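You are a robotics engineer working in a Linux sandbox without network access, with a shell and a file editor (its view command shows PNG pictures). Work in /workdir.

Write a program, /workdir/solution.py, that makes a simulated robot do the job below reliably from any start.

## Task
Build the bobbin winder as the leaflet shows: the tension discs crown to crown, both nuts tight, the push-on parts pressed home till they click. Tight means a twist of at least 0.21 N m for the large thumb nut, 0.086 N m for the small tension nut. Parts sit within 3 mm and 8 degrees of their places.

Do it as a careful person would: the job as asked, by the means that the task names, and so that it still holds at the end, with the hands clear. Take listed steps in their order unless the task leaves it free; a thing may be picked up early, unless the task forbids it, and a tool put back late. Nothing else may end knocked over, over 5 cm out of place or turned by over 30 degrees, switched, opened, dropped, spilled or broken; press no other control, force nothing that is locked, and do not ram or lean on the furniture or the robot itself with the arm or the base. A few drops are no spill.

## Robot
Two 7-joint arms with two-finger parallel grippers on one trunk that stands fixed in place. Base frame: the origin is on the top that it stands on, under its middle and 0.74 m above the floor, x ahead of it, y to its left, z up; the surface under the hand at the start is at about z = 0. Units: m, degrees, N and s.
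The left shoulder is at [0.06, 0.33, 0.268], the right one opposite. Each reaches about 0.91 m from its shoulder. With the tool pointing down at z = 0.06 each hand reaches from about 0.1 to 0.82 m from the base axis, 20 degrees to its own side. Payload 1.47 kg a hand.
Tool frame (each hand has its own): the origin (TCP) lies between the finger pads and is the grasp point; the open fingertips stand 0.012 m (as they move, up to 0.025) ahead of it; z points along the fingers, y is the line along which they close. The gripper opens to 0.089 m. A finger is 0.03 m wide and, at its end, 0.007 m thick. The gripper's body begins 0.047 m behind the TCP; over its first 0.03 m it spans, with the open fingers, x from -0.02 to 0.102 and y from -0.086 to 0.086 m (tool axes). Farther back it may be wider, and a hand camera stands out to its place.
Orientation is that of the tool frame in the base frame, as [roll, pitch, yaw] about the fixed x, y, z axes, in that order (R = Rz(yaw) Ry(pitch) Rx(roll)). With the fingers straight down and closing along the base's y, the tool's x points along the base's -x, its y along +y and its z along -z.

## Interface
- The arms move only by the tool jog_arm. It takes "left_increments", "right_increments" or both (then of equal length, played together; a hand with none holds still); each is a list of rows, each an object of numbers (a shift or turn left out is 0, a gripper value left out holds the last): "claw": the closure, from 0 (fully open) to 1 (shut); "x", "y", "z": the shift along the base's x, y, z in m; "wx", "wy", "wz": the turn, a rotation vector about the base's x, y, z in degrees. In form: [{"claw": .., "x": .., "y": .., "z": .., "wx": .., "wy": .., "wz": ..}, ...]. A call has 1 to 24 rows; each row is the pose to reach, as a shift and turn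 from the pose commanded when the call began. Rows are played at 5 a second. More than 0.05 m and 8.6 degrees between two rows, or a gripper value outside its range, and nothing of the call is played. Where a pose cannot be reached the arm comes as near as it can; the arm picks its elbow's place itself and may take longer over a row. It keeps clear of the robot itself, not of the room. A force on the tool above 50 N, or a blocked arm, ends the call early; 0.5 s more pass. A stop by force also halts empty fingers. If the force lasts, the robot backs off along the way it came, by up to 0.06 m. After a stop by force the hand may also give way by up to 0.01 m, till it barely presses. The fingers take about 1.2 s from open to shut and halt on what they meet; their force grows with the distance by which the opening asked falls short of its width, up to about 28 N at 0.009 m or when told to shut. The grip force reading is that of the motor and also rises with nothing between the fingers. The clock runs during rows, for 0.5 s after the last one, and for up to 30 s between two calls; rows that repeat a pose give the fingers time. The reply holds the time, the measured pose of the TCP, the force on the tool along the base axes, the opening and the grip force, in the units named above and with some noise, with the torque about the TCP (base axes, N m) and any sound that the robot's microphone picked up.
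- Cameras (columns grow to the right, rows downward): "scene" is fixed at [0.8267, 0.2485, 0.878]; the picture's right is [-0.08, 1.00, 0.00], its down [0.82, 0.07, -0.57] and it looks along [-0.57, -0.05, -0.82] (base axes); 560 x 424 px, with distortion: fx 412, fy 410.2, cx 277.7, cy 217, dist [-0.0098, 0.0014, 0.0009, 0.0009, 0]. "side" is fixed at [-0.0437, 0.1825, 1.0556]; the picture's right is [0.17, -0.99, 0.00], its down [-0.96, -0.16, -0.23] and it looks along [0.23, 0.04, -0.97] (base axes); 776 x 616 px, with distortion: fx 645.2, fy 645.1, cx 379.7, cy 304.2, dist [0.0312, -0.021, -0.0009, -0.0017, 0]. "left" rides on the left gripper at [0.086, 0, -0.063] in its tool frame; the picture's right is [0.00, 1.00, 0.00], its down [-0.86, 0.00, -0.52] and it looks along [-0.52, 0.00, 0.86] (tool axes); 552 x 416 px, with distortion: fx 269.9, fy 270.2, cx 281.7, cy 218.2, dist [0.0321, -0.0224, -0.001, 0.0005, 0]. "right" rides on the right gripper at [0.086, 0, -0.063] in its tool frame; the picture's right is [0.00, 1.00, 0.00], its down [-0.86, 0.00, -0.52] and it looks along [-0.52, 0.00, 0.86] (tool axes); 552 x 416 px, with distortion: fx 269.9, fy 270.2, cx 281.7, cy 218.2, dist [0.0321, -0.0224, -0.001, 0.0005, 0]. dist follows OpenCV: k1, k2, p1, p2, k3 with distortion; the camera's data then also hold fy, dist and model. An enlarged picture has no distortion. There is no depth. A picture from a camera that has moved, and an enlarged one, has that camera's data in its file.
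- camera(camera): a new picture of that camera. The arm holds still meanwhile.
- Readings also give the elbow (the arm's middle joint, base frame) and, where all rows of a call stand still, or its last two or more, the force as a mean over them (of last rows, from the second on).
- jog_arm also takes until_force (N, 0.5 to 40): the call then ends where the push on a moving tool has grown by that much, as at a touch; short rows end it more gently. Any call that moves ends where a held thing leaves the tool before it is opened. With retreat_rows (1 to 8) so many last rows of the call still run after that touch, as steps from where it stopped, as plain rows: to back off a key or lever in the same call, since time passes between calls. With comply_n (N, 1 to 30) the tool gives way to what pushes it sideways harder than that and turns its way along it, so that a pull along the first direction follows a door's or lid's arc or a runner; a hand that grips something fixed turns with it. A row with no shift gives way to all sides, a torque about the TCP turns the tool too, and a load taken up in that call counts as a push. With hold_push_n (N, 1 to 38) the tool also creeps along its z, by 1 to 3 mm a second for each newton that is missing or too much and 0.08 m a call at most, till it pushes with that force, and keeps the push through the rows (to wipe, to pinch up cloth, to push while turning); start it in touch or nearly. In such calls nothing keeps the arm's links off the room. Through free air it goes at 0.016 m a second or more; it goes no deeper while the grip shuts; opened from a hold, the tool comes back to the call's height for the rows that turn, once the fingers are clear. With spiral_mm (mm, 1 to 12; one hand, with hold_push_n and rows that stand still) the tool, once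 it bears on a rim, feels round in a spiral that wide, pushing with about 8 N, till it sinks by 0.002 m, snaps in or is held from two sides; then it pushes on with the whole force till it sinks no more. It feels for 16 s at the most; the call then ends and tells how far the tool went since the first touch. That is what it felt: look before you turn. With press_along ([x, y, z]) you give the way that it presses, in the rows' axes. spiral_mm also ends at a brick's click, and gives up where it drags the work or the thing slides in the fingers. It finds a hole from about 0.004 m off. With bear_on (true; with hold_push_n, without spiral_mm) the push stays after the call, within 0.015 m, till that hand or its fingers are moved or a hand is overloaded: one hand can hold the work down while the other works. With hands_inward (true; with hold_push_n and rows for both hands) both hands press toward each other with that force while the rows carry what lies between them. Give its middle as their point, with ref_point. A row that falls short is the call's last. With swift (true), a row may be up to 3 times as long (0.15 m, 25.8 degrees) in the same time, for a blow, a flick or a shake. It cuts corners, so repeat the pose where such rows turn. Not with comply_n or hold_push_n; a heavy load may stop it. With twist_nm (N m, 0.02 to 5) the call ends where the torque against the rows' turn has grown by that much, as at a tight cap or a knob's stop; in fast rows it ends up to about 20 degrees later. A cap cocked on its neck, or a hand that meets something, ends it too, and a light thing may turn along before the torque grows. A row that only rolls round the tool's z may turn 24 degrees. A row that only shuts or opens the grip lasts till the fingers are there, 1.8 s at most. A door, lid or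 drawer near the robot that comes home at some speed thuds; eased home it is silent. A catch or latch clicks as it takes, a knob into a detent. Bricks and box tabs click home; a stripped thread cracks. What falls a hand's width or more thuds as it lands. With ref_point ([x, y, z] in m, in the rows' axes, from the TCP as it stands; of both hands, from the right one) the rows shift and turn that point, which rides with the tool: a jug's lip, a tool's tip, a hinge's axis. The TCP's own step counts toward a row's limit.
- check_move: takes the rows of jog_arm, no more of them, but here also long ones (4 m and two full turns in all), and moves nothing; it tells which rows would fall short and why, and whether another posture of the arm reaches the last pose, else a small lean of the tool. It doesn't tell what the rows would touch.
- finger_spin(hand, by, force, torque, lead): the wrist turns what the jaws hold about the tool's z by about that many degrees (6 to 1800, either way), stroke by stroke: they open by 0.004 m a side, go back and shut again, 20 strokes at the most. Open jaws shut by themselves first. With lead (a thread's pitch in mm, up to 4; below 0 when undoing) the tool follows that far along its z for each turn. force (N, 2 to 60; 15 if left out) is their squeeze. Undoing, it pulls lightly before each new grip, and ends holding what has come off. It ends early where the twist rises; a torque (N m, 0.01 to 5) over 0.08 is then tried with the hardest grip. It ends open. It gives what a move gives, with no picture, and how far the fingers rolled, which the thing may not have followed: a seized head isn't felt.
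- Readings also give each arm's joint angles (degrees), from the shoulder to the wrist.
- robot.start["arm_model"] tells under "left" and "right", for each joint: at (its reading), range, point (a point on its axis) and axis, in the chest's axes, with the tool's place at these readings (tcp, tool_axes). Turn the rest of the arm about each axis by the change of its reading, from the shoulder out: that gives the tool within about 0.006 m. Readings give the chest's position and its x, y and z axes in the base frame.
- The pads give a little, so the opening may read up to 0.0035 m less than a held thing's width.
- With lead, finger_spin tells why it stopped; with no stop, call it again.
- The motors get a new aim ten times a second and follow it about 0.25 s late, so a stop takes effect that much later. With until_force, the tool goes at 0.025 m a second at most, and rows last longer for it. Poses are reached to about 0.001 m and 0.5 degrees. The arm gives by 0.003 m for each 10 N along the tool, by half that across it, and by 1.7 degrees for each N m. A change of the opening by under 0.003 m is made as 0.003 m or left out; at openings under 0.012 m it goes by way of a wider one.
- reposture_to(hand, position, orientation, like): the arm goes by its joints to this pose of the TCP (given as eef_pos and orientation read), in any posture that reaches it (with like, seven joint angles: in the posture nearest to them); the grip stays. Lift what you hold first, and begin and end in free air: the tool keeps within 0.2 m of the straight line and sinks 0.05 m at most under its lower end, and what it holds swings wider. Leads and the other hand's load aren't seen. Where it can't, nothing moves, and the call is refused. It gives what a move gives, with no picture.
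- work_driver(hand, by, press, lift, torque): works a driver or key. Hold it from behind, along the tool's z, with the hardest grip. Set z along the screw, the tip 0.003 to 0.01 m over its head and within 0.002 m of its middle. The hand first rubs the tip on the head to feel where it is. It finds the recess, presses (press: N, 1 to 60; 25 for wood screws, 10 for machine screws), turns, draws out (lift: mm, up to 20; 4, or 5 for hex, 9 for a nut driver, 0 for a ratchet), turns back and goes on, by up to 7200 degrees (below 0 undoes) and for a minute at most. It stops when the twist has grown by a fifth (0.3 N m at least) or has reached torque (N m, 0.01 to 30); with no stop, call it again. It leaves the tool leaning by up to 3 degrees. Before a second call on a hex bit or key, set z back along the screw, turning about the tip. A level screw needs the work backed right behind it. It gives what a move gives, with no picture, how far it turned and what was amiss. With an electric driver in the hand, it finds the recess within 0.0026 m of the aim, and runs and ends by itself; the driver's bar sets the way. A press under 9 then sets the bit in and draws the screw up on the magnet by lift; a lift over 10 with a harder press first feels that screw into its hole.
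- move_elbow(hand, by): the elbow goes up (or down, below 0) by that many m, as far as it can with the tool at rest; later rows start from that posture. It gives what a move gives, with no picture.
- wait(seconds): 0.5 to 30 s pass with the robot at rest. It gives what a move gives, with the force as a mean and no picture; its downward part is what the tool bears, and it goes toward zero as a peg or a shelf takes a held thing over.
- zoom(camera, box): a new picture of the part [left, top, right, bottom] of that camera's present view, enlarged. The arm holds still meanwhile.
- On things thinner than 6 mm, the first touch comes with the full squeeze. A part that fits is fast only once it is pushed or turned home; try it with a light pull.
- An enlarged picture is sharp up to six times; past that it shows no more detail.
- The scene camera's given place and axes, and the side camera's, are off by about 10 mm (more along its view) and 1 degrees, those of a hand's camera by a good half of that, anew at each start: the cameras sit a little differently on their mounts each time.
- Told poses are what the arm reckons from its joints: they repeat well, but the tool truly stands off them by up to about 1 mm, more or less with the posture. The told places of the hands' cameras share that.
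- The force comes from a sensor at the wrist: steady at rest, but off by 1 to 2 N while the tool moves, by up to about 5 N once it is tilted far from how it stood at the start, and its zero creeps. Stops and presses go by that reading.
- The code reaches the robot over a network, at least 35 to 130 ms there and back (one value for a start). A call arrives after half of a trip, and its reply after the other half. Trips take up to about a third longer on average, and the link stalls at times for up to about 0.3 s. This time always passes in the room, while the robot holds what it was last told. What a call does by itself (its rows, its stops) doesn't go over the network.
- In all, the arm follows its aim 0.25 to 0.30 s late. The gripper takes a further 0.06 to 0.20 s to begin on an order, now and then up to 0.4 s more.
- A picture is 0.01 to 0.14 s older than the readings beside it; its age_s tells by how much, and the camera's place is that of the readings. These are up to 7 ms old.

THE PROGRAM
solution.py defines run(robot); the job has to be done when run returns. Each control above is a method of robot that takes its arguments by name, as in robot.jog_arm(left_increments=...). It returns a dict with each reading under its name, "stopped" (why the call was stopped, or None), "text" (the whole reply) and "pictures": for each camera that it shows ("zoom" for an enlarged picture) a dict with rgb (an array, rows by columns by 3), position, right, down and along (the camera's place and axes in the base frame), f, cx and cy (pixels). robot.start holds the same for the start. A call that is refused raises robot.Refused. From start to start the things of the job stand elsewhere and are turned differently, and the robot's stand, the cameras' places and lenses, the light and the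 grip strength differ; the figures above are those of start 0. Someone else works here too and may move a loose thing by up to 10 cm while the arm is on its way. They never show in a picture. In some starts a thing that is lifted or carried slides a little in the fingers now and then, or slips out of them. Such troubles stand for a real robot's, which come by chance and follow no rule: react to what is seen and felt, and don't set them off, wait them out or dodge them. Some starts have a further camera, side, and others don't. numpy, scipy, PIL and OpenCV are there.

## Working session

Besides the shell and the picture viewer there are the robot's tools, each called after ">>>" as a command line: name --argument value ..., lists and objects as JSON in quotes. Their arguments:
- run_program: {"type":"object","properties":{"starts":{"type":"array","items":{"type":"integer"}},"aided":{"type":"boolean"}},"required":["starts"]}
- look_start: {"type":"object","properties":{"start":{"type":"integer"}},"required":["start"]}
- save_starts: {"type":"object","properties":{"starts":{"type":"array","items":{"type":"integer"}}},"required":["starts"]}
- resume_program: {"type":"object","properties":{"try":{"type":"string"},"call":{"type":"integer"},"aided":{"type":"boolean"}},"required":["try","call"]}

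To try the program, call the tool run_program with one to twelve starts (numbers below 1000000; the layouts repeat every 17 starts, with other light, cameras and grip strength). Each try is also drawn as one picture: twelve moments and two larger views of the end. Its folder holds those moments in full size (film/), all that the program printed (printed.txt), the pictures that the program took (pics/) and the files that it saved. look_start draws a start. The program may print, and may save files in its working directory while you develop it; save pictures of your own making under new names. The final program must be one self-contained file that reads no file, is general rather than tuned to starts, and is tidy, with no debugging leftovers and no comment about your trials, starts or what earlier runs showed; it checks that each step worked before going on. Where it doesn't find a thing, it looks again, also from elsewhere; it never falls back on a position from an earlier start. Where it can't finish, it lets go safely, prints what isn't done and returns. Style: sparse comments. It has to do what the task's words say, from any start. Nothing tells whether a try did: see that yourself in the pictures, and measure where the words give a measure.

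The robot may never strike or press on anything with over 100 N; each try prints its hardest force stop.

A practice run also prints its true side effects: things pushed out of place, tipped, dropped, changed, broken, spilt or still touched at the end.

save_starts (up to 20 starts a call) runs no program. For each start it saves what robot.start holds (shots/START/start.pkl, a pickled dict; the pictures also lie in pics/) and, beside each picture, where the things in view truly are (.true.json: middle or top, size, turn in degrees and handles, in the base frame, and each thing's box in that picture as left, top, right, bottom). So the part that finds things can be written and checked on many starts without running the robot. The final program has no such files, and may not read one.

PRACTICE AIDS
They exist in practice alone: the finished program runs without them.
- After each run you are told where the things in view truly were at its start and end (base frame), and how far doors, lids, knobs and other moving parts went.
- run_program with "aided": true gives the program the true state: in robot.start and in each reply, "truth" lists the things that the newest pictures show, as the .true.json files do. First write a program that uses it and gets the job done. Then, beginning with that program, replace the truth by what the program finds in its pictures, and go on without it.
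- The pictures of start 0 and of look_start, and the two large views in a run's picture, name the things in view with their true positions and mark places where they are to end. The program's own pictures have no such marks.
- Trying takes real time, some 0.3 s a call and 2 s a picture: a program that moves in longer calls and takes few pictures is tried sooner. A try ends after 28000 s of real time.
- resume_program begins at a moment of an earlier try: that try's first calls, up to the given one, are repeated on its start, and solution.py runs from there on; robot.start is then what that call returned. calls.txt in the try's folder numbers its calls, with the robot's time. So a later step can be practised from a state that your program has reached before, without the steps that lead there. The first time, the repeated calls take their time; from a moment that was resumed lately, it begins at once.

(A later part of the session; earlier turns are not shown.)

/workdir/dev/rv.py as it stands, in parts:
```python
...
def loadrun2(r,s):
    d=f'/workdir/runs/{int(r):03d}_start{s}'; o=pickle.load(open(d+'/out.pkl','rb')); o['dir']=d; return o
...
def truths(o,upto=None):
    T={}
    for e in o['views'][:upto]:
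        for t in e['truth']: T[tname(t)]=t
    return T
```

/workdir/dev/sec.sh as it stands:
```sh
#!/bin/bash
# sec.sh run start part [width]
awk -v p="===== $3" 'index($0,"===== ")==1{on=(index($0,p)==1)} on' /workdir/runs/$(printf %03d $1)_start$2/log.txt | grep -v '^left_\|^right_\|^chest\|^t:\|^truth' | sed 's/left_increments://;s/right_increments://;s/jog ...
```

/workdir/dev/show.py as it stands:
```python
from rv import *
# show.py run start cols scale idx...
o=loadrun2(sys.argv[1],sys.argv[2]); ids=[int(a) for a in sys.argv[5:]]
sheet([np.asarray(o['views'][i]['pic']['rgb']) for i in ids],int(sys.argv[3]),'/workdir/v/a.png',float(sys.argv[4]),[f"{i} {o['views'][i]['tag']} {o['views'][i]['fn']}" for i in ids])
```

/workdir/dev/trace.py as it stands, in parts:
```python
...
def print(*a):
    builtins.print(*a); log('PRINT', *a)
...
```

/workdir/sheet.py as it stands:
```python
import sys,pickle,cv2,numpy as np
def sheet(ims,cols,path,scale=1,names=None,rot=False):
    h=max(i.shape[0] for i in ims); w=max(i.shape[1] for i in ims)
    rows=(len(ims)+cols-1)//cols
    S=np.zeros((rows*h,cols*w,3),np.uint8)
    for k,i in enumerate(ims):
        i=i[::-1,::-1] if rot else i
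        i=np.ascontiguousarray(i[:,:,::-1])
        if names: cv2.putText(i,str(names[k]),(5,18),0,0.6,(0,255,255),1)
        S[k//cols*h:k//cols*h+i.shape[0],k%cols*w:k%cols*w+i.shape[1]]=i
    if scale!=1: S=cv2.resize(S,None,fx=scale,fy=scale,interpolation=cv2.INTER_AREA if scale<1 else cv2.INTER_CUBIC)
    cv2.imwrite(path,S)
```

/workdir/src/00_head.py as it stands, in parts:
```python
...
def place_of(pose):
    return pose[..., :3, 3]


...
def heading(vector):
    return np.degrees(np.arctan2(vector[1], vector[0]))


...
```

```bash
cd /workdir; for s in 0 1 2 3 4 5 6 7; do echo "#### $s"; grep -E "^=====|MISHAP|REFUSED|REARRANGE|TWISTS|EASED|PRESSED|PRINT" runs/018_start$s/log.txt | cut -c1-190 | grep -v "^=====" | awk '{printf "%s\n",$0}' | uniq | head -60; done
```

```text
#### 0
EASED bush h 0.20 way 38 lift 0.0 snaps 0
PRINT MISHAP 155.6 the spindle is not where it was
EASED spindle h -0.04 way 13.5 lift 0.0 snaps 0
EASED tyre h -0.29 way 19.9 lift 0.0 snaps 1
EASED bobbin h 0.00 way 13.9 lift 0.0 snaps 0
EASED wheel h -2.94 way 23.9 lift 0.0 snaps 0
EASED washer h 4.02 way 13.7 lift 4.0 snaps 0
EASED large nut h 8.04 way 11.3 lift 0.0 snaps 0
TWISTS large nut [0.   0.31] over seat 0.3
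EASED knob h 4.25 way 16.4 lift 4.0 snaps 0
PRESSED knob h -0.40 snaps 1
EASED lower disc h 0.06 way 34 lift 0.0 snaps 0
EASED upper disc h -0.05 way 30 lift 0.0 snaps 0
EASED spring h 11.99 way 26 lift 12.0 snaps 0
EASED small nut h 7.70 way 12 lift 0.0 snaps 0
TWISTS small nut [0.   0.07 0.14] over seat -0.5
REARRANGE guide post 89.99991447824144 -> 89.99999999999201 [-146.15  105.6     7.  ]
EASED guide post h -0.16 way 8 lift 0.0 snaps 1
PRINT Stopped: the spool pin can be neither put on nor put down. Not done: spool pin, felt, spool, stopper
PRINT The hands could not be cleared: the spool pin can be neither put on nor put down.
PRINT t 1145.0 cpu 105
#### 1
EASED bush h -0.16 way 38 lift 0.0 snaps 0
PRINT MISHAP 173.9 the spindle slipped out of the fingers
REARRANGE spindle 100.17438456834996 -> 18.85757023427583 [-155.89   84.19    3.91]
  REFUSED reposture_to {'hand': 'left', 'position': '[-0.095, 0.111, 0.64]', 'orientation': '[-107.877, 5.685, -162.031]', 'like': '[89.072, -65.064, 28.947, 117.735, -20.275, 67.175, -51.33
PRINT MISHAP 334.0 the spindle slipped out of the fingers
REARRANGE spindle 100.17498490952812 -> 100.17551102575516 [113.74 167.85  12.55]
  REFUSED reposture_to {'hand': 'left', 'position': '[0.228, 0.347, 0.306]', 'orientation': '[-123.185, 14.515, 27.905]', 'like': '[43.829, -22.459, -12.512, 134.746, -23.813, 122.505, 52.44
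EASED spindle h -0.29 way 13.5 lift 0.0 snaps 0
EASED tyre h -2.82 way 19.9 lift 0.0 snaps 0
PRESSED tyre h -0.43 snaps 1
EASED bobbin h -0.25 way 13.9 lift 0.0 snaps 0
EASED wheel h 11.00 way 23.9 lift 0.0 snaps 0
PRESSED wheel h 0.36 snaps 0
EASED washer h 3.87 way 13.7 lift 4.0 snaps 0
EASED large nut h 7.27 way 11.3 lift 0.0 snaps 0
TWISTS large nut [0.   0.45] over seat 0.2
EASED knob h 0.05 way 16.4 lift 0.0 snaps 0
PRESSED knob h 0.22 snaps 1
EASED lower disc h -0.36 way 34 lift 0.0 snaps 0
EASED upper disc h -0.18 way 30 lift 0.0 snaps 0
EASED spring h -1.77 way 26 lift 0.0 snaps 0
EASED small nut h 7.87 way 12 lift 0.0 snaps 0
TWISTS small nut [0.   0.09 0.1  0.09 0.16] over seat 1.5
EASED guide post h 0.85 way 8 lift 0.0 snaps 1
EASED spool pin h -0.11 way 8 lift 0.0 snaps 1
EASED felt h 13.81 way 70 lift 14.0 snaps 0
EASED spool h 0.12 way 66 lift 0.0 snaps 0
EASED stopper h -1.15 way 10.5 lift 0.0 snaps 1
PRINT The bobbin winder is built.
PRINT t 1618.6 cpu 204
#### 2
EASED bush h 0.26 way 38 lift 0.0 snaps 0
EASED spindle h 0.19 way 13.5 lift 0.0 snaps 0
EASED tyre h -5.14 way 19.9 lift 0.0 snaps 1
EASED bobbin h -0.20 way 13.9 lift 0.0 snaps 0
EASED wheel h -2.27 way 23.9 lift 0.0 snaps 0
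EASED washer h 2.22 way 13.7 lift 2.0 snaps 0
EASED large nut h 7.29 way 11.3 lift 0.0 snaps 0
TWISTS large nut [0.   0.27 0.22 0.26 0.2  0.19 0.15 0.13 0.05 0.05 0.   0.16 0.31] over seat 1.2
EASED knob h 0.32 way 16.4 lift 0.0 snaps 1
EASED lower disc h -0.88 way 34 lift 0.0 snaps 0
EASED upper disc h 0.01 way 30 lift 0.0 snaps 0
EASED spring h -0.86 way 26 lift 0.0 snaps 0
EASED small nut h 7.24 way 12 lift 0.0 snaps 0
TWISTS small nut [ 0.    0.04  0.12  0.11  0.12  0.12  0.1   0.11  0.01  0.04  0.05  0.1   0.07  0.01  0.06  0.1  -0.01  0.04  0.07  0.11] over seat 0.2
REARRANGE guide post 89.99975507185329 -> 89.99999999999201 [-148.11  115.6     7.  ]
PRINT Stopped: the guide post can be neither put on nor put down. Not done: guide post, spool pin, felt, spool, stopper
PRINT The hands could not be cleared: the guide post can be neither put on nor put down.
PRINT t 953.7 cpu 98
#### 3
EASED bush h 0.28 way 38 lift 0.0 snaps 0
EASED spindle h -0.05 way 13.5 lift 0.0 snaps 0
EASED tyre h -0.52 way 19.9 lift 0.0 snaps 1
EASED bobbin h -0.03 way 13.9 lift 0.0 snaps 0
EASED wheel h -0.50 way 23.9 lift 0.0 snaps 0
EASED washer h 1.62 way 13.7 lift 2.0 snaps 0
EASED large nut h 7.68 way 11.3 lift 0.0 snaps 0
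TWISTS large nut [ 0.    0.19  0.26  0.16  0.23  0.15  0.11  0.12  0.08  0.03 -0.05  0.16  0.35] over seat -1.2
  REFUSED reposture_to {'hand': 'left', 'position': '[0.316, 0.208, 0.122]', 'orientation': '[-179.917, -60.431, 92.274]', 'like': '[91.702, 18.05, -41.051, 131.309, -23.32, 85.643, 151.941]
EASED knob h 3.43 way 16.4 lift 4.0 snaps 0
PRESSED knob h 0.42 snaps 1
EASED lower disc h -0.27 way 34 lift 0.0 snaps 0
PRINT MISHAP 678.9 the upper disc is not where it was
EASED upper disc h 0.16 way 30 lift 0.0 snaps 0
EASED spring h 0.20 way 26 lift 0.0 snaps 0
EASED small nut h 7.91 way 12 lift 0.0 snaps 0
TWISTS small nut [0.   0.14] over seat -0.9
REARRANGE guide post 89.99990568058026 -> 89.99999999999201 [132.11  39.04   7.  ]
EASED guide post h 0.29 way 8 lift 0.0 snaps 1
EASED spool pin h 0.23 way 8 lift 0.0 snaps 1
EASED felt h 13.75 way 70 lift 14.0 snaps 0
EASED spool h 0.61 way 66 lift 0.0 snaps 0
EASED stopper h -0.60 way 10.5 lift 0.0 snaps 1
PRINT The bobbin winder is built.
PRINT t 1226.4 cpu 99
#### 4
  REFUSED reposture_to {'hand': 'right', 'position': '[0.408, -0.423, 0.38]', 'orientation': '[-180.0, 0.0, -105.0]', 'like': '[-15.005, -21.911, -0.0, 113.59, -0.002, 88.316, 89.998]'} repo
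  REFUSED reposture_to {'hand': 'right', 'position': '[0.415, -0.425, 0.428]', 'orientation': '[-179.956, -0.044, -105.074]', 'like': '[-16.352, -18.155, 1.1, 102.345, 0.299, 95.758, 89.799]
  REFUSED reposture_to {'hand': 'right', 'position': '[0.321, -0.4, 0.42]', 'orientation': '[180.0, 0.0, -105.0]', 'like': '[-15.004, -36.372, -0.0, 117.076, -0.005, 99.291, 89.998]'} repost
  REFUSED reposture_to {'hand': 'right', 'position': '[0.368, -0.412, 0.451]', 'orientation': '[-179.957, -0.177, -105.097]', 'like': '[-16.352, -25.386, 1.1, 104.088, 0.298, 101.246, 89.799
  REFUSED reposture_to {'hand': 'right', 'position': '[0.393, -0.418, 0.463]', 'orientation': '[-179.937, -0.121, -105.076]', 'like': '[-17.026, -19.893, 1.65, 97.594, 0.449, 102.223, 89.699
  REFUSED reposture_to {'hand': 'right', 'position': '[0.372, -0.51, 0.38]', 'orientation': '[180.0, 0.0, -30.0]', 'like': '[-30.005, -21.893, -0.0, 113.575, -0.003, 88.313, -0.003]'} repost
  REFUSED reposture_to {'hand': 'right', 'position': '[0.4, -0.47, 0.428]', 'orientation': '[-179.999, -0.062, -67.574]', 'like': '[-23.853, -18.146, 1.1, 102.338, 0.299, 95.756, 44.799]'} r
EASED bush h -0.21 way 38 lift 0.0 snaps 0
EASED spindle h -0.56 way 13.5 lift 0.0 snaps 0
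EASED tyre h -0.40 way 19.9 lift 0.0 snaps 1
EASED bobbin h -0.11 way 13.9 lift 0.0 snaps 0
EASED wheel h 21.17 way 23.9 lift 0.0 snaps 0
PRINT MISHAP 408.9 the wheel would not go on
EASED wheel h 21.75 way 23.9 lift 0.0 snaps 0
PRINT MISHAP 434.4 the wheel would not go on
EASED wheel h 21.04 way 23.9 lift 0.0 snaps 0
PRINT MISHAP 463.1 the wheel would not go on
EASED wheel h 22.85 way 23.9 lift 0.0 snaps 0
PRINT MISHAP 488.9 the wheel would not go on
EASED wheel h 21.13 way 23.9 lift 0.0 snaps 0
PRINT MISHAP 514.5 the wheel would not go on
EASED wheel h 21.76 way 23.9 lift 0.0 snaps 0
PRINT MISHAP 539.6 the wheel would not go on
EASED wheel h 22.80 way 23.9 lift 0.0 snaps 0
PRINT MISHAP 555.7 the wheel would not go on
EASED wheel h 15.17 way 23.9 lift 0.0 snaps 0
PRINT MISHAP 631.7 the wheel is not in its place
PRINT MISHAP 657.3 the wheel is not where it was
PRINT MISHAP 673.5 the wheel is out of reach
PRINT MISHAP 678.5 the wheel is not where it was
PRINT Stopped: the wheel is not where it was. Not done: wheel, washer, large nut, knob, lower disc, upper disc, spring, small nut, guide post, spool pin, felt, spool, stopper
PRINT t 682.6 cpu 101
#### 5
EASED bush h 0.36 way 38 lift 0.0 snaps 0
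EASED spindle h 0.42 way 13.5 lift 0.0 snaps 0
EASED tyre h -2.79 way 19.9 lift 0.0 snaps 0
PRESSED tyre h -0.65 snaps 1
EASED bobbin h 0.37 way 13.9 lift 0.0 snaps 0
PRINT MISHAP 297.5 the fingers missed the wheel
EASED wheel h -1.86 way 23.9 lift 0.0 snaps 0
PRINT MISHAP 367.9 the washer is out of reach
PRINT MISHAP 386.9 the washer is out of reach
PRINT MISHAP 405.4 the washer is out of reach
PRINT MISHAP 423.9 the washer is out of reach
PRINT MISHAP 442.0 the washer is out of reach
PRINT MISHAP 460.1 the washer is out of reach
PRINT MISHAP 478.2 the washer is out of reach
PRINT MISHAP 496.2 the washer is out of reach
PRINT MISHAP 514.6 the washer is out of reach
PRINT MISHAP 533.4 the washer is out of reach
PRINT MISHAP 552.2 the washer is out of reach
PRINT MISHAP 571.0 the washer is out of reach
PRINT Stopped: the washer is out of reach. Not done: washer, large nut, knob, lower disc, upper disc, spring, small nut, guide post, spool pin, felt, spool, stopper
PRINT t 590.9 cpu 218
#### 6
EASED bush h -0.66 way 38 lift 0.0 snaps 0
EASED spindle h -0.56 way 13.5 lift 0.0 snaps 0
EASED tyre h -1.07 way 19.9 lift 0.0 snaps 1
EASED bobbin h -0.38 way 13.9 lift 0.0 snaps 0
EASED wheel h 6.74 way 23.9 lift 0.0 snaps 0
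PRESSED wheel h 0.27 snaps 0
EASED washer h 3.84 way 13.7 lift 4.0 snaps 0
PRINT MISHAP 424.1 the fingers missed the large nut
EASED large nut h 7.30 way 11.3 lift 0.0 snaps 0
TWISTS large nut [0.   0.26 0.22 0.19 0.15 0.13 0.13 0.05 0.05 0.   0.05 0.21 0.31] over seat 1.1
EASED knob h 6.45 way 16.4 lift 2.0 snaps 0
PRINT MISHAP 726.1 the knob is not in its place
PRESSED knob h 1.50 snaps 1
EASED lower disc h -0.52 way 34 lift 0.0 snaps 0
EASED upper disc h -0.47 way 30 lift 0.0 snaps 0
EASED spring h -0.39 way 26 lift 0.0 snaps 0
EASED small nut h 7.65 way 12 lift 0.0 snaps 0
TWISTS small nut [0.   0.06 0.08 0.09 0.11 0.1  0.07 0.12 0.16] over seat 0.8
REARRANGE guide post 89.99998051753094 -> 89.99999999999201 [133.01 -21.3    7.  ]
EASED guide post h -0.44 way 8 lift 0.0 snaps 1
EASED spool pin h -1.72 way 8 lift 0.0 snaps 1
EASED felt h 13.75 way 70 lift 14.0 snaps 0
EASED spool h 66.12 way 66 lift 0.0 snaps 0
PRINT MISHAP 1322.4 the spool would not go on
EASED spool h 66.25 way 66 lift 0.0 snaps 0
PRINT MISHAP 1338.7 the spool would not go on
EASED spool h 0.05 way 66 lift 0.0 snaps 0
EASED stopper h 0.68 way 10.5 lift 0.0 snaps 1
PRINT The bobbin winder is built.
PRINT t 1411.0 cpu 117
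#### 7
EASED bush h 0.12 way 38 lift 0.0 snaps 0
EASED spindle h -0.28 way 13.5 lift 0.0 snaps 0
EASED tyre h -0.10 way 19.9 lift 0.0 snaps 1
EASED bobbin h -0.31 way 13.9 lift 0.0 snaps 0
EASED wheel h 0.32 way 23.9 lift 0.0 snaps 0
PRINT MISHAP 317.4 the washer is out of reach
PRINT MISHAP 340.8 the washer is out of reach
PRINT MISHAP 369.9 the washer is out of reach
PRINT MISHAP 398.1 the washer is out of reach
PRINT MISHAP 426.1 the washer is out of reach
PRINT MISHAP 454.1 the washer is out of reach
PRINT MISHAP 482.4 the washer is out of reach
PRINT MISHAP 507.9 the washer is out of reach
PRINT MISHAP 536.9 the washer is out of reach
PRINT MISHAP 566.5 the washer is out of reach
PRINT MISHAP 595.8 the washer is out of reach
PRINT MISHAP 624.9 the washer is out of reach
PRINT Stopped: the washer is out of reach. Not done: washer, large nut, knob, lower disc, upper disc, spring, small nut, guide post, spool pin, felt, spool, stopper
PRINT t 645.8 cpu 253
```

```bash
cd /workdir; dev/sec.sh 18 0 "spool pin" 260 | head -50; echo; dev/sec.sh 18 2 "guide post" 260 | head -60
```

```text
===== spool pin 1111.0 95.944754246
 [1120.3] reposture_to hand:right like:[-7, -73, 28, 139, 29, 109, 132] -> [ 160.1 -157. 329.5] w36.0 F [-0.8 0.3 0. ] dq 0.0 | 
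 [1121.8] reposture_to hand:left like:[57, 1, 0, 130, 9, 58, 36] -> [259.4 -24.1 138.4] w21.6 F [0.5 0.6 0.3] dq 5.0 | 
 [1123.1] jog 2r:claw=0.80 -> [259.4 -23.9 137.9] w17.5 F [ 0. 0.5 -0.1] | 
 [1124.2] wait seconds:0.5 -> [259.4 -23.9 137.9] w17.5 F [ 0.2 0.6 -0.1] | 
 view 162 left at [249. -21. 35.] 116.60000000000001
 seen [249. -21. 35.] [('spool pin', 127, 0.8, 0, [247.7, -21.2, 35.1])]
PICK spool pin left cost 3.5 lean 12 off [-1.46 -0.33 0. ] [ 0. -0. 0.] grip [ 0.15 0. 52.04]
 [1125.2] jog 1r:x=-1.46 y=-0.33 z=-12.45 wx=0.00 wy=-0.00 -> [257.8 -23.6 125.3] w17.5 F [0. 0.3 0.1] | 
 [1129.2] jog 17r:z=-67.55 until_force:4 -> [258.1 -24. 57.8] w17.5 F [ 0.2 0.7 -0.4] | 
 [1130.5] jog 3r:z=-3.00 until_force:3 -> [258.2 -23.9 54.6] w17.5 F [-0.1 0.7 0.3] | 
 [1132.3] jog 3r:claw=1.00 -> [258.2 -23.9 54.5] w6.5 F [0. 0.6 0.2] | 
 [1133.4] wait seconds:0.5 -> [258.2 -23.9 54.5] w6.5 F [0. 0.7 0.1] | 
 view 163 left at [248. -21. 35.] 108.0
GRIP spool pin rest firm [ 0.1 -0.2 0.01 0.09 -0.06 -0.15] 0.56 free [-0.39 -0.29 0.79 0.22 -0.86 -0.38] 0.53
 truth-est (tool axes) spool pin [ 0.26 -0.13 -0.05] 0 0
 [1134.6] jog 2r:z=6.00 -> [258.1 -23.7 61.1] w6.5 F [-0.2 0.4 -0.6] | 
 [1135.6] jog 2r:z=77.00 -> [257.5 -24. 138. ] w6.5 F [ 0. 0.4 -0.9] | 
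 [1137.7] reposture_to hand:left like:[46, -9, 0, 145, 8, 55, 26] -> [274.4 79.7 118.2] w6.5 F [-0.1 0.2 -0.5] dq 1.0 | 
 [1138.9] wait seconds:0.5 -> [274.4 79.7 118.2] w6.5 F [-0.2 0.4 -0.4] | 
 view 164 left at [264. 83. 99.] 108.0
GRIP spool pin SLID firm [-0.1 -0.23 0. 0.15 0.74 -0.26] 0.62 free [-4.61 -0.06 5.14 0.43 3.17 -0.81] 0.72
 truth-est (tool axes) spool pin [-0.2 -0.41 -0.29] 0 0
 [1141.0] reposture_to hand:left like:[44, -7, 0, 142, 9, 58, 23] -> [280.7 77.8 121.5] w6.5 F [ 0.3 0.8 -0.4] dq 0.0 | 
 [1142.3] wait seconds:0.5 -> [280.8 77.8 121.5] w6.5 F [-0.1 0.6 -0.8] | 
 view 165 left at [264. 82. 99.] 108.0
GRIP spool pin SLID firm [ 1.27 0.04 0.02 0.05 2.35 -0.11] 0.62 free [ -5.06 0.11 1.44 -0.15 -12.5 0.2 ] 0.75
 truth-est (tool axes) spool pin [ 5.52 -0.22 -3.77] 3 0
 [1143.8] reposture_to hand:left like:[49, -15, 0, 150, 2, 47, 17] -> [279.3 74.2 126.2] w6.5 F [ 0. 0.3 -0.4] dq 0.0 | 
 [1145.0] wait seconds:0.5 -> [279.4 74.2 126.1] w6.5 F [ 0.5 0.1 -0.2] | 
 view 166 left at [264. 83. 99.] 108.0
GRIP spool pin SLID firm [-0.64 -0.01 0.01 0.06 2.33 -0.02] 0.69 free [-1.61 -0.03 0.26 0.03 5.93 0.01] 0.71
 truth-est (tool axes) spool pin [ 7.55 0.01 -4.41] 9 0
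PRINT Stopped: the spool pin can be neither put on nor put down. Not done: spool pin, felt, spool, stopper
PRINT The hands could not be cleared: the spool pin can be neither put on nor put down.
PRINT t 1145.0 cpu 105

===== guide post 916.0 49.076377094
 [919.6] reposture_to hand:left like:[90, 8, 0, 130, 0, 41, -105] -> [ 63.5 -125. 97.9] w28.3 F [-0.2 0.2 0.1] dq 1.0 | 
 [922.3] jog 2r:claw=0.00 -> [ 61.8 -124.7 97.7] w88.9 F [-0.3 0.2 -0.1] | 
 [923.4] wait seconds:0.5 -> [ 62. -124.8 97.7] w88.9 F [-0.4 0.3 0.1] | 
 view 120 left at [ 49. -122. 7.] 200
 view 121 left at [ 49. -122. 7.] 68.2
 seen [ 49. -122. 7.] [('guide post', 73, 0.75, 90, [51.5, -121.1, 7.0])]
 [940.2] reposture_to hand:left like:[51, 8, 40, 134, -8, 40, 2] -> [ 52.2 -109.7 93.7] w88.9 F [-0.2 0.5 -0.2] dq 1.0 | 
 [942.2] jog 2r:claw=0.72 -> [ 52.3 -109.7 93.7] w24.7 F [-0.5 0.1 -0.3] | 
 [943.3] wait seconds:0.5 -> [ 52.3 -109.7 93.7] w24.7 F [-0.2 0.2 -0.1] | 
 view 122 left at [ 52. -121. 7.] 68.2
 seen [ 52. -121. 7.] [('guide post', 74, 0.7, 90, [51.9, -121.5, 7.0])]
PICK guide post left cost 9.1 lean 0 off [ 0.33 -0.56 0. ] [-0. 0. -0.02] grip [35. -0. 18.96]
 [944.5] jog 2r:x=0.33 y=-0.56 z=-46.70 wx=-0.00 wz=-0.02 -> [ 52.9 -110.6 47.2] w24.7 F [ 0.5 -0.5 0.4] | 
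 [946.0] jog 5r:z=-18.30 until_force:4 -> [ 53.1 -109.7 28.6] w24.7 F [-0.2 0.3 -0.2] | 
 [948.0] jog 6r:z=-5.07 until_force:3 -> [ 52.6 -110.6 24.7] w24.7 F [-0.3 0.4 0.2] stopped in row 6 (left hand): the force on the tool changed by as much as was asked; the c | 
 [948.8] jog 1r:z=0.47 -> [ 52.6 -110.6 24.8] w24.7 F [-0.2 0.3 0.1] | 
 [950.6] jog 3r:claw=1.00 -> [ 52.5 -110.6 25.2] w14.0 F [-0.5 0. 0.6] | 
 [951.7] wait seconds:0.5 -> [ 52.5 -110.6 25.2] w14.0 F [-0.2 -0.2 0.6] | 
 view 123 left at [ 51. -122. 7.] 64.0
GRIP guide post rest firm [ 0.05 0. 0.04 0. -0.22 -0.26] 0.72 free [-0.4 0.03 0.51 0. -0.47 -0.5 ] 0.73
 truth-est (tool axes) guide post [-0.11 -0.71 -0. ] 90 90
 [952.8] jog 2r:z=6.00 -> [ 52.6 -109.7 31.4] w14.0 F [-0.3 0.2 0. ] | 
 [953.7] jog 2r:z=62.80 -> [ 52.8 -109.9 94.3] w14.0 F [ 0. 0.1 -0.5] | 
REARRANGE guide post 89.99975507185329 -> 89.99999999999201 [-148.11 115.6 7. ]
PRINT Stopped: the guide post can be neither put on nor put down. Not done: guide post, spool pin, felt, spool, stopper
PRINT The hands could not be cleared: the guide post can be neither put on nor put down.
PRINT t 953.7 cpu 98
```

```bash
cd /workdir; dev/sec.sh 18 5 "washer" 260 | head -30; echo; dev/sec.sh 18 7 "washer" 260 | head -30; cat dev/t_plan2.py; cat dev/load.py
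```

```text
===== washer 362.4 30.863422545
 [365.1] reposture_to hand:left like:[70, -14, 0, 158, 30, 37, -105] -> [132. 8.7 95.7] w39.2 F [0. 0.2 0.2] dq 1.0 | 
 [366.9] jog 2r:claw=0.00 -> [131.6 8.6 95.5] w88.8 F [-0.2 -0.3 0. ] | 
 [367.9] wait seconds:0.5 -> [131.6 8.6 95.5] w88.8 F [-0.4 -0.2 -0.1] | 
 view 85 left at [ 96. -12. 13.] 200
 view 86 left at [ 96. -12. 13.] 49.5
 seen [ 96. -12. 13.] [('washer', 70, 0.72, 0, [100.0, -13.6, 13.2]), ('upper disc', 39, 0.63, 22, [98.8, -13.7, 16.6]), ('lower disc', 28, 0.8, 15, [100.0, -14.1, 14.0])]
PRINT MISHAP 367.9 the washer is out of reach
 [384.6] jog 2r:claw=0.00 -> [131.6 8.6 95.5] w88.8 F [-0.2 -0.1 0.3] | 
 [385.8] reposture_to hand:left like:[69, -14, 0, 157, 30, 38, -105] -> [135.3 7.2 95.3] w88.8 F [-0.4 -0.2 -0.1] dq 1.0 | 
 [386.9] wait seconds:0.5 -> [135.3 7.2 95.2] w88.8 F [-0.3 -0.4 0. ] | 
 view 87 left at [100. -13. 13.] 200
 view 88 left at [100. -13. 13.] 49.5
 seen [100. -13. 13.] [('washer', 73, 0.74, 0, [99.8, -13.6, 13.2]), ('upper disc', 43, 0.65, 18, [99.1, -14.6, 19.5]), ('lower disc', 28, 0.8, 15, [99.9, -14.1, 13.6])]
PRINT MISHAP 386.9 the washer is out of reach
 [403.2] jog 2r:claw=0.00 -> [135.3 7.2 95.2] w88.8 F [-0.4 -0.4 -0.1] | 
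 [404.4] reposture_to hand:left like:[69, -14, 0, 157, 30, 38, -105] -> [135.3 7.2 95.2] w88.8 F [-0.3 -0.4 -0.1] dq 1.0 | 
 [405.4] wait seconds:0.5 -> [135.3 7.2 95.2] w88.8 F [-0.4 -0.2 -0.2] | 
 view 89 left at [100. -14. 13.] 200
 view 90 left at [100. -14. 13.] 49.5
 seen [100. -14. 13.] [('washer', 79, 0.77, 0, [99.8, -13.6, 13.2]), ('upper disc', 47, 0.69, 20, [98.8, -14.2, 17.5]), ('lower disc', 29, 0.81, 16, [99.7, -14.1, 14.3])]
PRINT MISHAP 405.4 the washer is out of reach
 [421.7] jog 2r:claw=0.00 -> [135.3 7.2 95.2] w88.8 F [-0.4 -0.3 -0.3] | 
 [422.9] reposture_to hand:left like:[69, -14, 0, 157, 30, 38, -105] -> [135.3 7.2 95.2] w88.8 F [-0.5 -0.2 -0.2] dq 1.0 | 
 [423.9] wait seconds:0.5 -> [135.3 7.2 95.2] w88.8 F [-0.5 -0.4 -0.2] | 
 view 91 left at [100. -14. 13.] 200
 view 92 left at [100. -14. 13.] 49.5
 seen [100. -14. 13.] [('washer', 79, 0.77, 0, [99.8, -13.6, 13.2]), ('upper disc', 44, 0.66, 19, [98.7, -14.2, 17.7]), ('lower disc', 28, 0.8, 15, [99.8, -14.1, 13.8])]
PRINT MISHAP 423.9 the washer is out of reach
 [439.8] jog 2r:claw=0.00 -> [135.3 7.2 95.2] w88.8 F [-0.5 -0.3 -0.1] | 

===== washer 311.7 29.059353198
 [314.6] reposture_to hand:left like:[86, -13, 0, 154, 0, 40, 71] -> [ 81.6 -7.2 103.8] w37.9 F [ 0.2 0.4 -0.8] dq 2.0 | 
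 [316.4] jog 2r:claw=0.00 -> [ 82.1 -7.2 103.8] w88.8 F [ 0.2 0.2 -0.7] | 
 [317.4] wait seconds:0.5 -> [ 82.1 -7.2 103.8] w88.8 F [ 0.2 0.2 -0.7] | 
 view 98 left at [ 96. -11. 13.] 200
 view 99 left at [ 96. -11. 13.] 49.5
 seen [ 96. -11. 13.] [('washer', 54, 0.74, 0, [94.4, -14.1, 13.2]), ('lower disc', 49, 0.71, 0, [94.0, -14.2, 13.5]), ('upper disc', 26, 0.75, 0, [95.4, -14.4, 14.5])]
PRINT MISHAP 317.4 the washer is out of reach
 [333.4] jog 2r:claw=0.00 -> [ 82.1 -7.2 103.8] w88.8 F [ 0.1 0.1 -0.9] | 
 [334.5] reposture_to hand:left like:[87, -13, 0, 153, 0, 40, 72] -> [ 80.8 -11. 103.8] w88.8 F [ 0.3 0.3 -0.6] dq 2.0 | 
 [335.6] wait seconds:0.5 -> [ 80.9 -11.1 104.1] w88.8 F [ 0.3 0.3 -0.5] | 
 view 100 left at [ 94. -14. 13.] 200
 view 101 left at [ 94. -14. 13.] 49.5
 seen [ 94. -14. 13.] [('washer', 63, 0.75, 2, [96.5, -14.5, 17.3]), ('lower disc', 52, 0.73, 0, [94.2, -14.1, 13.5]), ('upper disc', 28, 0.71, 0, [95.5, -14.3, 14.5])]
 [337.6] reposture_to hand:left like:[79, -9, 0, 148, 15, 47, 64] -> [ 92.6 -15.1 109.5] w88.8 F [ 0.1 0.4 -0.7] dq 3.0 | 
 [339.7] jog 2r:claw=0.60 -> [ 92.2 -15. 109.5] w36.0 F [ 0.2 0.1 -0.7] | 
 [340.8] wait seconds:0.5 -> [ 92.2 -15. 109.5] w36.0 F [ 0.1 0.1 -0.7] | 
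 view 102 left at [ 97. -14. 17.] 49.5
 seen [ 97. -14. 17.] [('washer', 69, 0.71, 0, [92.5, -14.2, 13.2]), ('lower disc', 63, 0.83, 0, [92.1, -14.1, 13.5]), ('upper disc', 53, 0.79, 0, [94.5, -14.3, 14.5])]
PICK washer left cost 9.5 lean 12 off [-4.46 0.25 -4.09] [-1.42 0.51 -0. ] grip [ 9.25 0. 23.42]
PRINT MISHAP 340.8 the washer is out of reach
 [357.2] jog 2r:claw=0.51 -> [ 92.2 -15. 109.5] w44.0 F [ 0.2 0.1 -0.6] | 
 [358.7] reposture_to hand:left like:[87, -13, 0, 154, 0, 40, 57] -> [ 80.2 -7.7 105. ] w44.0 F [ 0.6 0.1 -0.5] dq 3.0 | 
 [360.4] jog 2r:claw=0.00 -> [ 80.2 -7.7 104.5] w88.8 F [ 0.4 0.3 -0.5] | 
 [361.5] wait seconds:0.5 -> [ 80.3 -7.9 104.3] w88.8 F [ 0.4 0.3 -0.6] | 
 view 103 left at [ 92. -14. 13.] 200
 view 104 left at [ 92. -14. 13.] 49.5
 seen [ 92. -14. 13.] [('washer', 70, 0.77, 0, [98.4, -14.7, 21.2]), ('lower disc', 57, 0.78, 0, [94.6, -12.7, 13.5]), ('upper disc', 41, 0.77, 0, [95.8, -13.3, 14.5])]
 [367.0] reposture_to hand:left like:[78, -8, 0, 146, 14, 48, 51] -> [102.9 -16. 110.2] w88.8 F [ 0.2 0.2 -0.5] dq 2.0 | 
 [368.8] jog 2r:claw=0.60 -> [103.1 -16.1 110.1] w36.0 F [ 0.3 0.2 -0.6] | 
from t_plan import *
s=int(sys.argv[1]); name=sys.argv[2]
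j=truejob(s)
for n in PARTS:
    if n==name: break
    put(j,n)
pose=j.loose[name].pose; part=PARTS[name]; goal=j.goal_of(name)
print('pose',place_of(pose),axis_of(pose),'in room',apply(inverse(j.room),place_of(pose)),axis_of(inverse(j.room)@pose),'leaflet v',place_of(inverse(j.room)@j.leaflet[0]))
def blocker(tool,width,skip):
    sp=carried(tool[None],np.vstack([finger_spheres(width),palm_spheres(width)]))
    d={n:distances(b,sp).min() for n,b in j.things.items() if n not in skip}
    n=min(d,key=d.get); return f'{n} {d[n]:.1f}'
near=(name,j.support_under(middle_of(name,pose))[0])
for hold in part.holds:
  tools,costs=j.grasps(name,pose,hold,goal.leans if len(sys.argv)<4 else ()); seen=set()
  for t,c in zip(tools,costs):
    grip=inverse(t)@pose; rel=tilt_of(grip)
    if rel<105 or c>9: continue
    key=tuple(np.round(np.r_[place_of(grip),20*grip[:3,2]]).astype(int).tolist())
    picks=[j.options(h,[t],hold.width+11,68,c,near,('unseen',))[:1] for h in j.hands]
    if (key,tuple(map(bool,picks))) in seen: continue
    seen.add((key,tuple(map(bool,picks))))
    print(key,'lean %.0f c%.1f'%(180-tilt_of(t),c),blocker(t,hold.width+11,(*near,'unseen')),[[round(p.cost,1) for p in q] for q in picks],'place',[[(round(o.cost,1),int(o.tag[1])) for o in j.place_options(h,name,grip,hold.width,goal)[:1]] for h in j.hands])
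if len(sys.argv)>3:
  grip=inverse(tools[0])@pose
  for p in goal.poses[::2]:
    t=p@inverse(grip); r=[]
    for h in j.hands:
      for sw in (0,-.7,.7):
        q,ok=h.postures(t[None],sw); r.append((int(ok[0]),*np.round(j.arm_room(h,q,30))[:,0].astype(int).tolist()))
    print(blocker(t,hold.width+7,(name,'unseen')),r)
import glob,sys,pickle,json,time,os
sys.path.insert(0,'/workdir')
from sheet import sheet
exec(compile(''.join(open(f).read() for f in sorted(glob.glob('/workdir/src/[0-9]*.py'))),'solution.py','exec'))
np.set_printoptions(precision=2,suppress=True,linewidth=160)
def shot(i): return pickle.load(open(f'/workdir/shots/{i}/start.pkl','rb'))
def truth(i):
    out=[]
    for f in sorted(glob.glob(f'/workdir/shots/{i}/pics/*.true.json')):
        for t in json.load(open(f))['things']:
            if not any(o['name']==t['name'] and o['centre']==t['centre'] for o in out): out.append(t)
    return out
def draw(view,bodies,im=None,col=(0,255,0)):
    im=view.rgb.astype(np.uint8).copy() if im is None else im
    for s,p in bodies:
        for u in view.outline(s,p,[(a,b) for a,b in bodies if b is not p])[1]:
            cv2.circle(im,(int(u[0]*16),int(u[1]*16)),8,col,-1,cv2.LINE_AA,4)
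    return im
```

```bash
cd /workdir/dev; cat t_plan.py; python3 - <<'E'
from rv import *
for s in (5,7):
    o=loadrun2(18,s); T=truths(o)
    print(s,{k:(np.round(1000*np.array(v['centre']),1).tolist(),v['tilt']) for k,v in T.items()})
    print('board',place_of(o['state']['board']),heading(o['state']['board'][:,0]),[place_of(b[0])[:2].round().tolist() for b in o['state']['things']['pegs']])
E
python3 show.py 18 7 3 0.7 98 99 102 104 105 106
```

```text
from rv import *
import sys
def truejob(s):
    o=pickle.load(open(f'/workdir/dev/data/{s}.pkl','rb')); o['start']=shot(s); o['state'].pop('loose',0); j=mkjob(o,Job)
    for h in j.hands:
        if h.plate is None: h.plate=j.plate
    for s2,i,rec in REC:
        if s2==s and rec: j.note({r[0]:Guess(r[1],r[2],r[5]) for r in rec})
    for n,t in truths(o).items():
        if n not in j.loose and t['tilt']==0: j.note({n:Guess(50,1,frame((*(1000*np.array(t['centre'][:2])),0)))})
    for g in j.sightings:
        for n in g:
            p=g[n].pose
            if p[2,2]>0.97:
                lv=min((0,4,12,20),key=lambda z:abs(z-p[2,3])); g[n]=g[n]._replace(pose=frame((*p[:2,3],lv)))
    j.sort_out()
    j.things['unseen'] = [box(frame(), (-900, -900, 0), (900, 900, 56))]
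    return j
def describe(j,n,pl,goal):
    if not pl: return f'{n[:7]}:NONE'
    p=pl[0]; pose,hold=p.tag; grip=inverse(p.pose)@pose; q=j.place_options(p.hand,n,grip,hold.width,goal)[0]; j.busy=p.hand
    lift=q.tag[1]; a,b=np.degrees(np.arcsin(-p.pose[2,0])),np.degrees(np.arcsin(-q.pose[2,0]))
    return f'{n[:7]}:{p.hand.side[0]}{p.cost:.0f}'+(f'/t{a:.0f},{b:.0f}' if abs(a)+abs(b)>1 else '')+(f'/+{lift:.0f}' if lift>.5 else '')
def put(j,n):
    if n in j.loose: j.forget(middle_of(n,j.loose[n].pose),5)
    j.built[n]=j.home(n); j.sort_out()
REC=pickle.load(open('/workdir/dev/rec0.pkl','rb'))+pickle.load(open('/workdir/dev/rec1.pkl','rb'))
if __name__=='__main__':
  for s in map(int,sys.argv[1:]):
    j=truejob(s); out=[]; t0=time.process_time()
    for n in PARTS:
        g=j.goal_of(n); out.append(describe(j,n,j.plan(n,j.loose[n].pose,g),g)); put(j,n)
    print(s,' '.join(out),round(time.process_time()-t0),flush=True)
5 {'bush': ([308.0, 145.0, 30.0], 0), 'wheel': ([308.0, 145.0, 31.0], 0), 'washer': ([99.0, -14.0, 21.0], 0), 'spindle': ([259.0, 96.0, 34.0], 0), 'bobbin': ([259.0, 96.0, 44.0], 0), 'lower disc': ([60.0, -53.0, 22.0], 0), 'upper disc': ([21.0, -92.0, 22.0], 180), 'spring': ([116.0, -100.0, 19.0], 0), 'felt': ([138.0, -53.0, 22.0], 0), 'spool': ([153.0, -204.0, 28.0], 0), 'large nut': ([143.0, 116.0, 8.0], 0), 'knob': ([192.0, 329.0, 10.0], 86), 'tyre': ([259.0, 96.0, 22.0], 0), 'small nut': ([354.0, 302.0, 6.0], 0), 'guide post': ([-47.0, -106.0, 7.0], 90), 'spool pin': ([177.0, -92.0, 47.0], 0)}
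board [103.68 -97.68  12.15] 134.11213978605912 [[181.0, -99.0], [142.0, -137.0], [102.0, -175.0], [143.0, -59.0], [104.0, -98.0], [64.0, -136.0], [105.0, -20.0], [65.0, -58.0], [26.0, -96.0]]
7 {'bush': ([307.0, 145.0, 30.0], 0), 'wheel': ([307.0, 145.0, 31.0], 0), 'washer': ([99.0, -14.0, 21.0], 0), 'spindle': ([258.0, 96.0, 34.0], 0), 'bobbin': ([258.0, 96.0, 44.0], 0), 'lower disc': ([60.0, -53.0, 22.0], 0), 'upper disc': ([21.0, -92.0, 22.0], 180), 'spring': ([104.0, -115.0, 19.0], 0), 'felt': ([138.0, -53.0, 22.0], 0), 'spool': ([360.0, 20.0, 28.0], 0), 'large nut': ([173.0, 192.0, 8.0], 0), 'knob': ([320.0, 408.0, 10.0], 86), 'tyre': ([258.0, 96.0, 22.0], 0), 'small nut': ([249.0, 280.0, 6.0], 0), 'guide post': ([17.0, 124.0, 7.0], 90), 'spool pin': ([177.0, -92.0, 47.0], 0)}
board [107.73 -96.69  11.98] 134.17533059627021 [[186.0, -98.0], [146.0, -136.0], [107.0, -174.0], [147.0, -58.0], [108.0, -97.0], [68.0, -135.0], [109.0, -19.0], [69.0, -57.0], [30.0, -96.0]]
```

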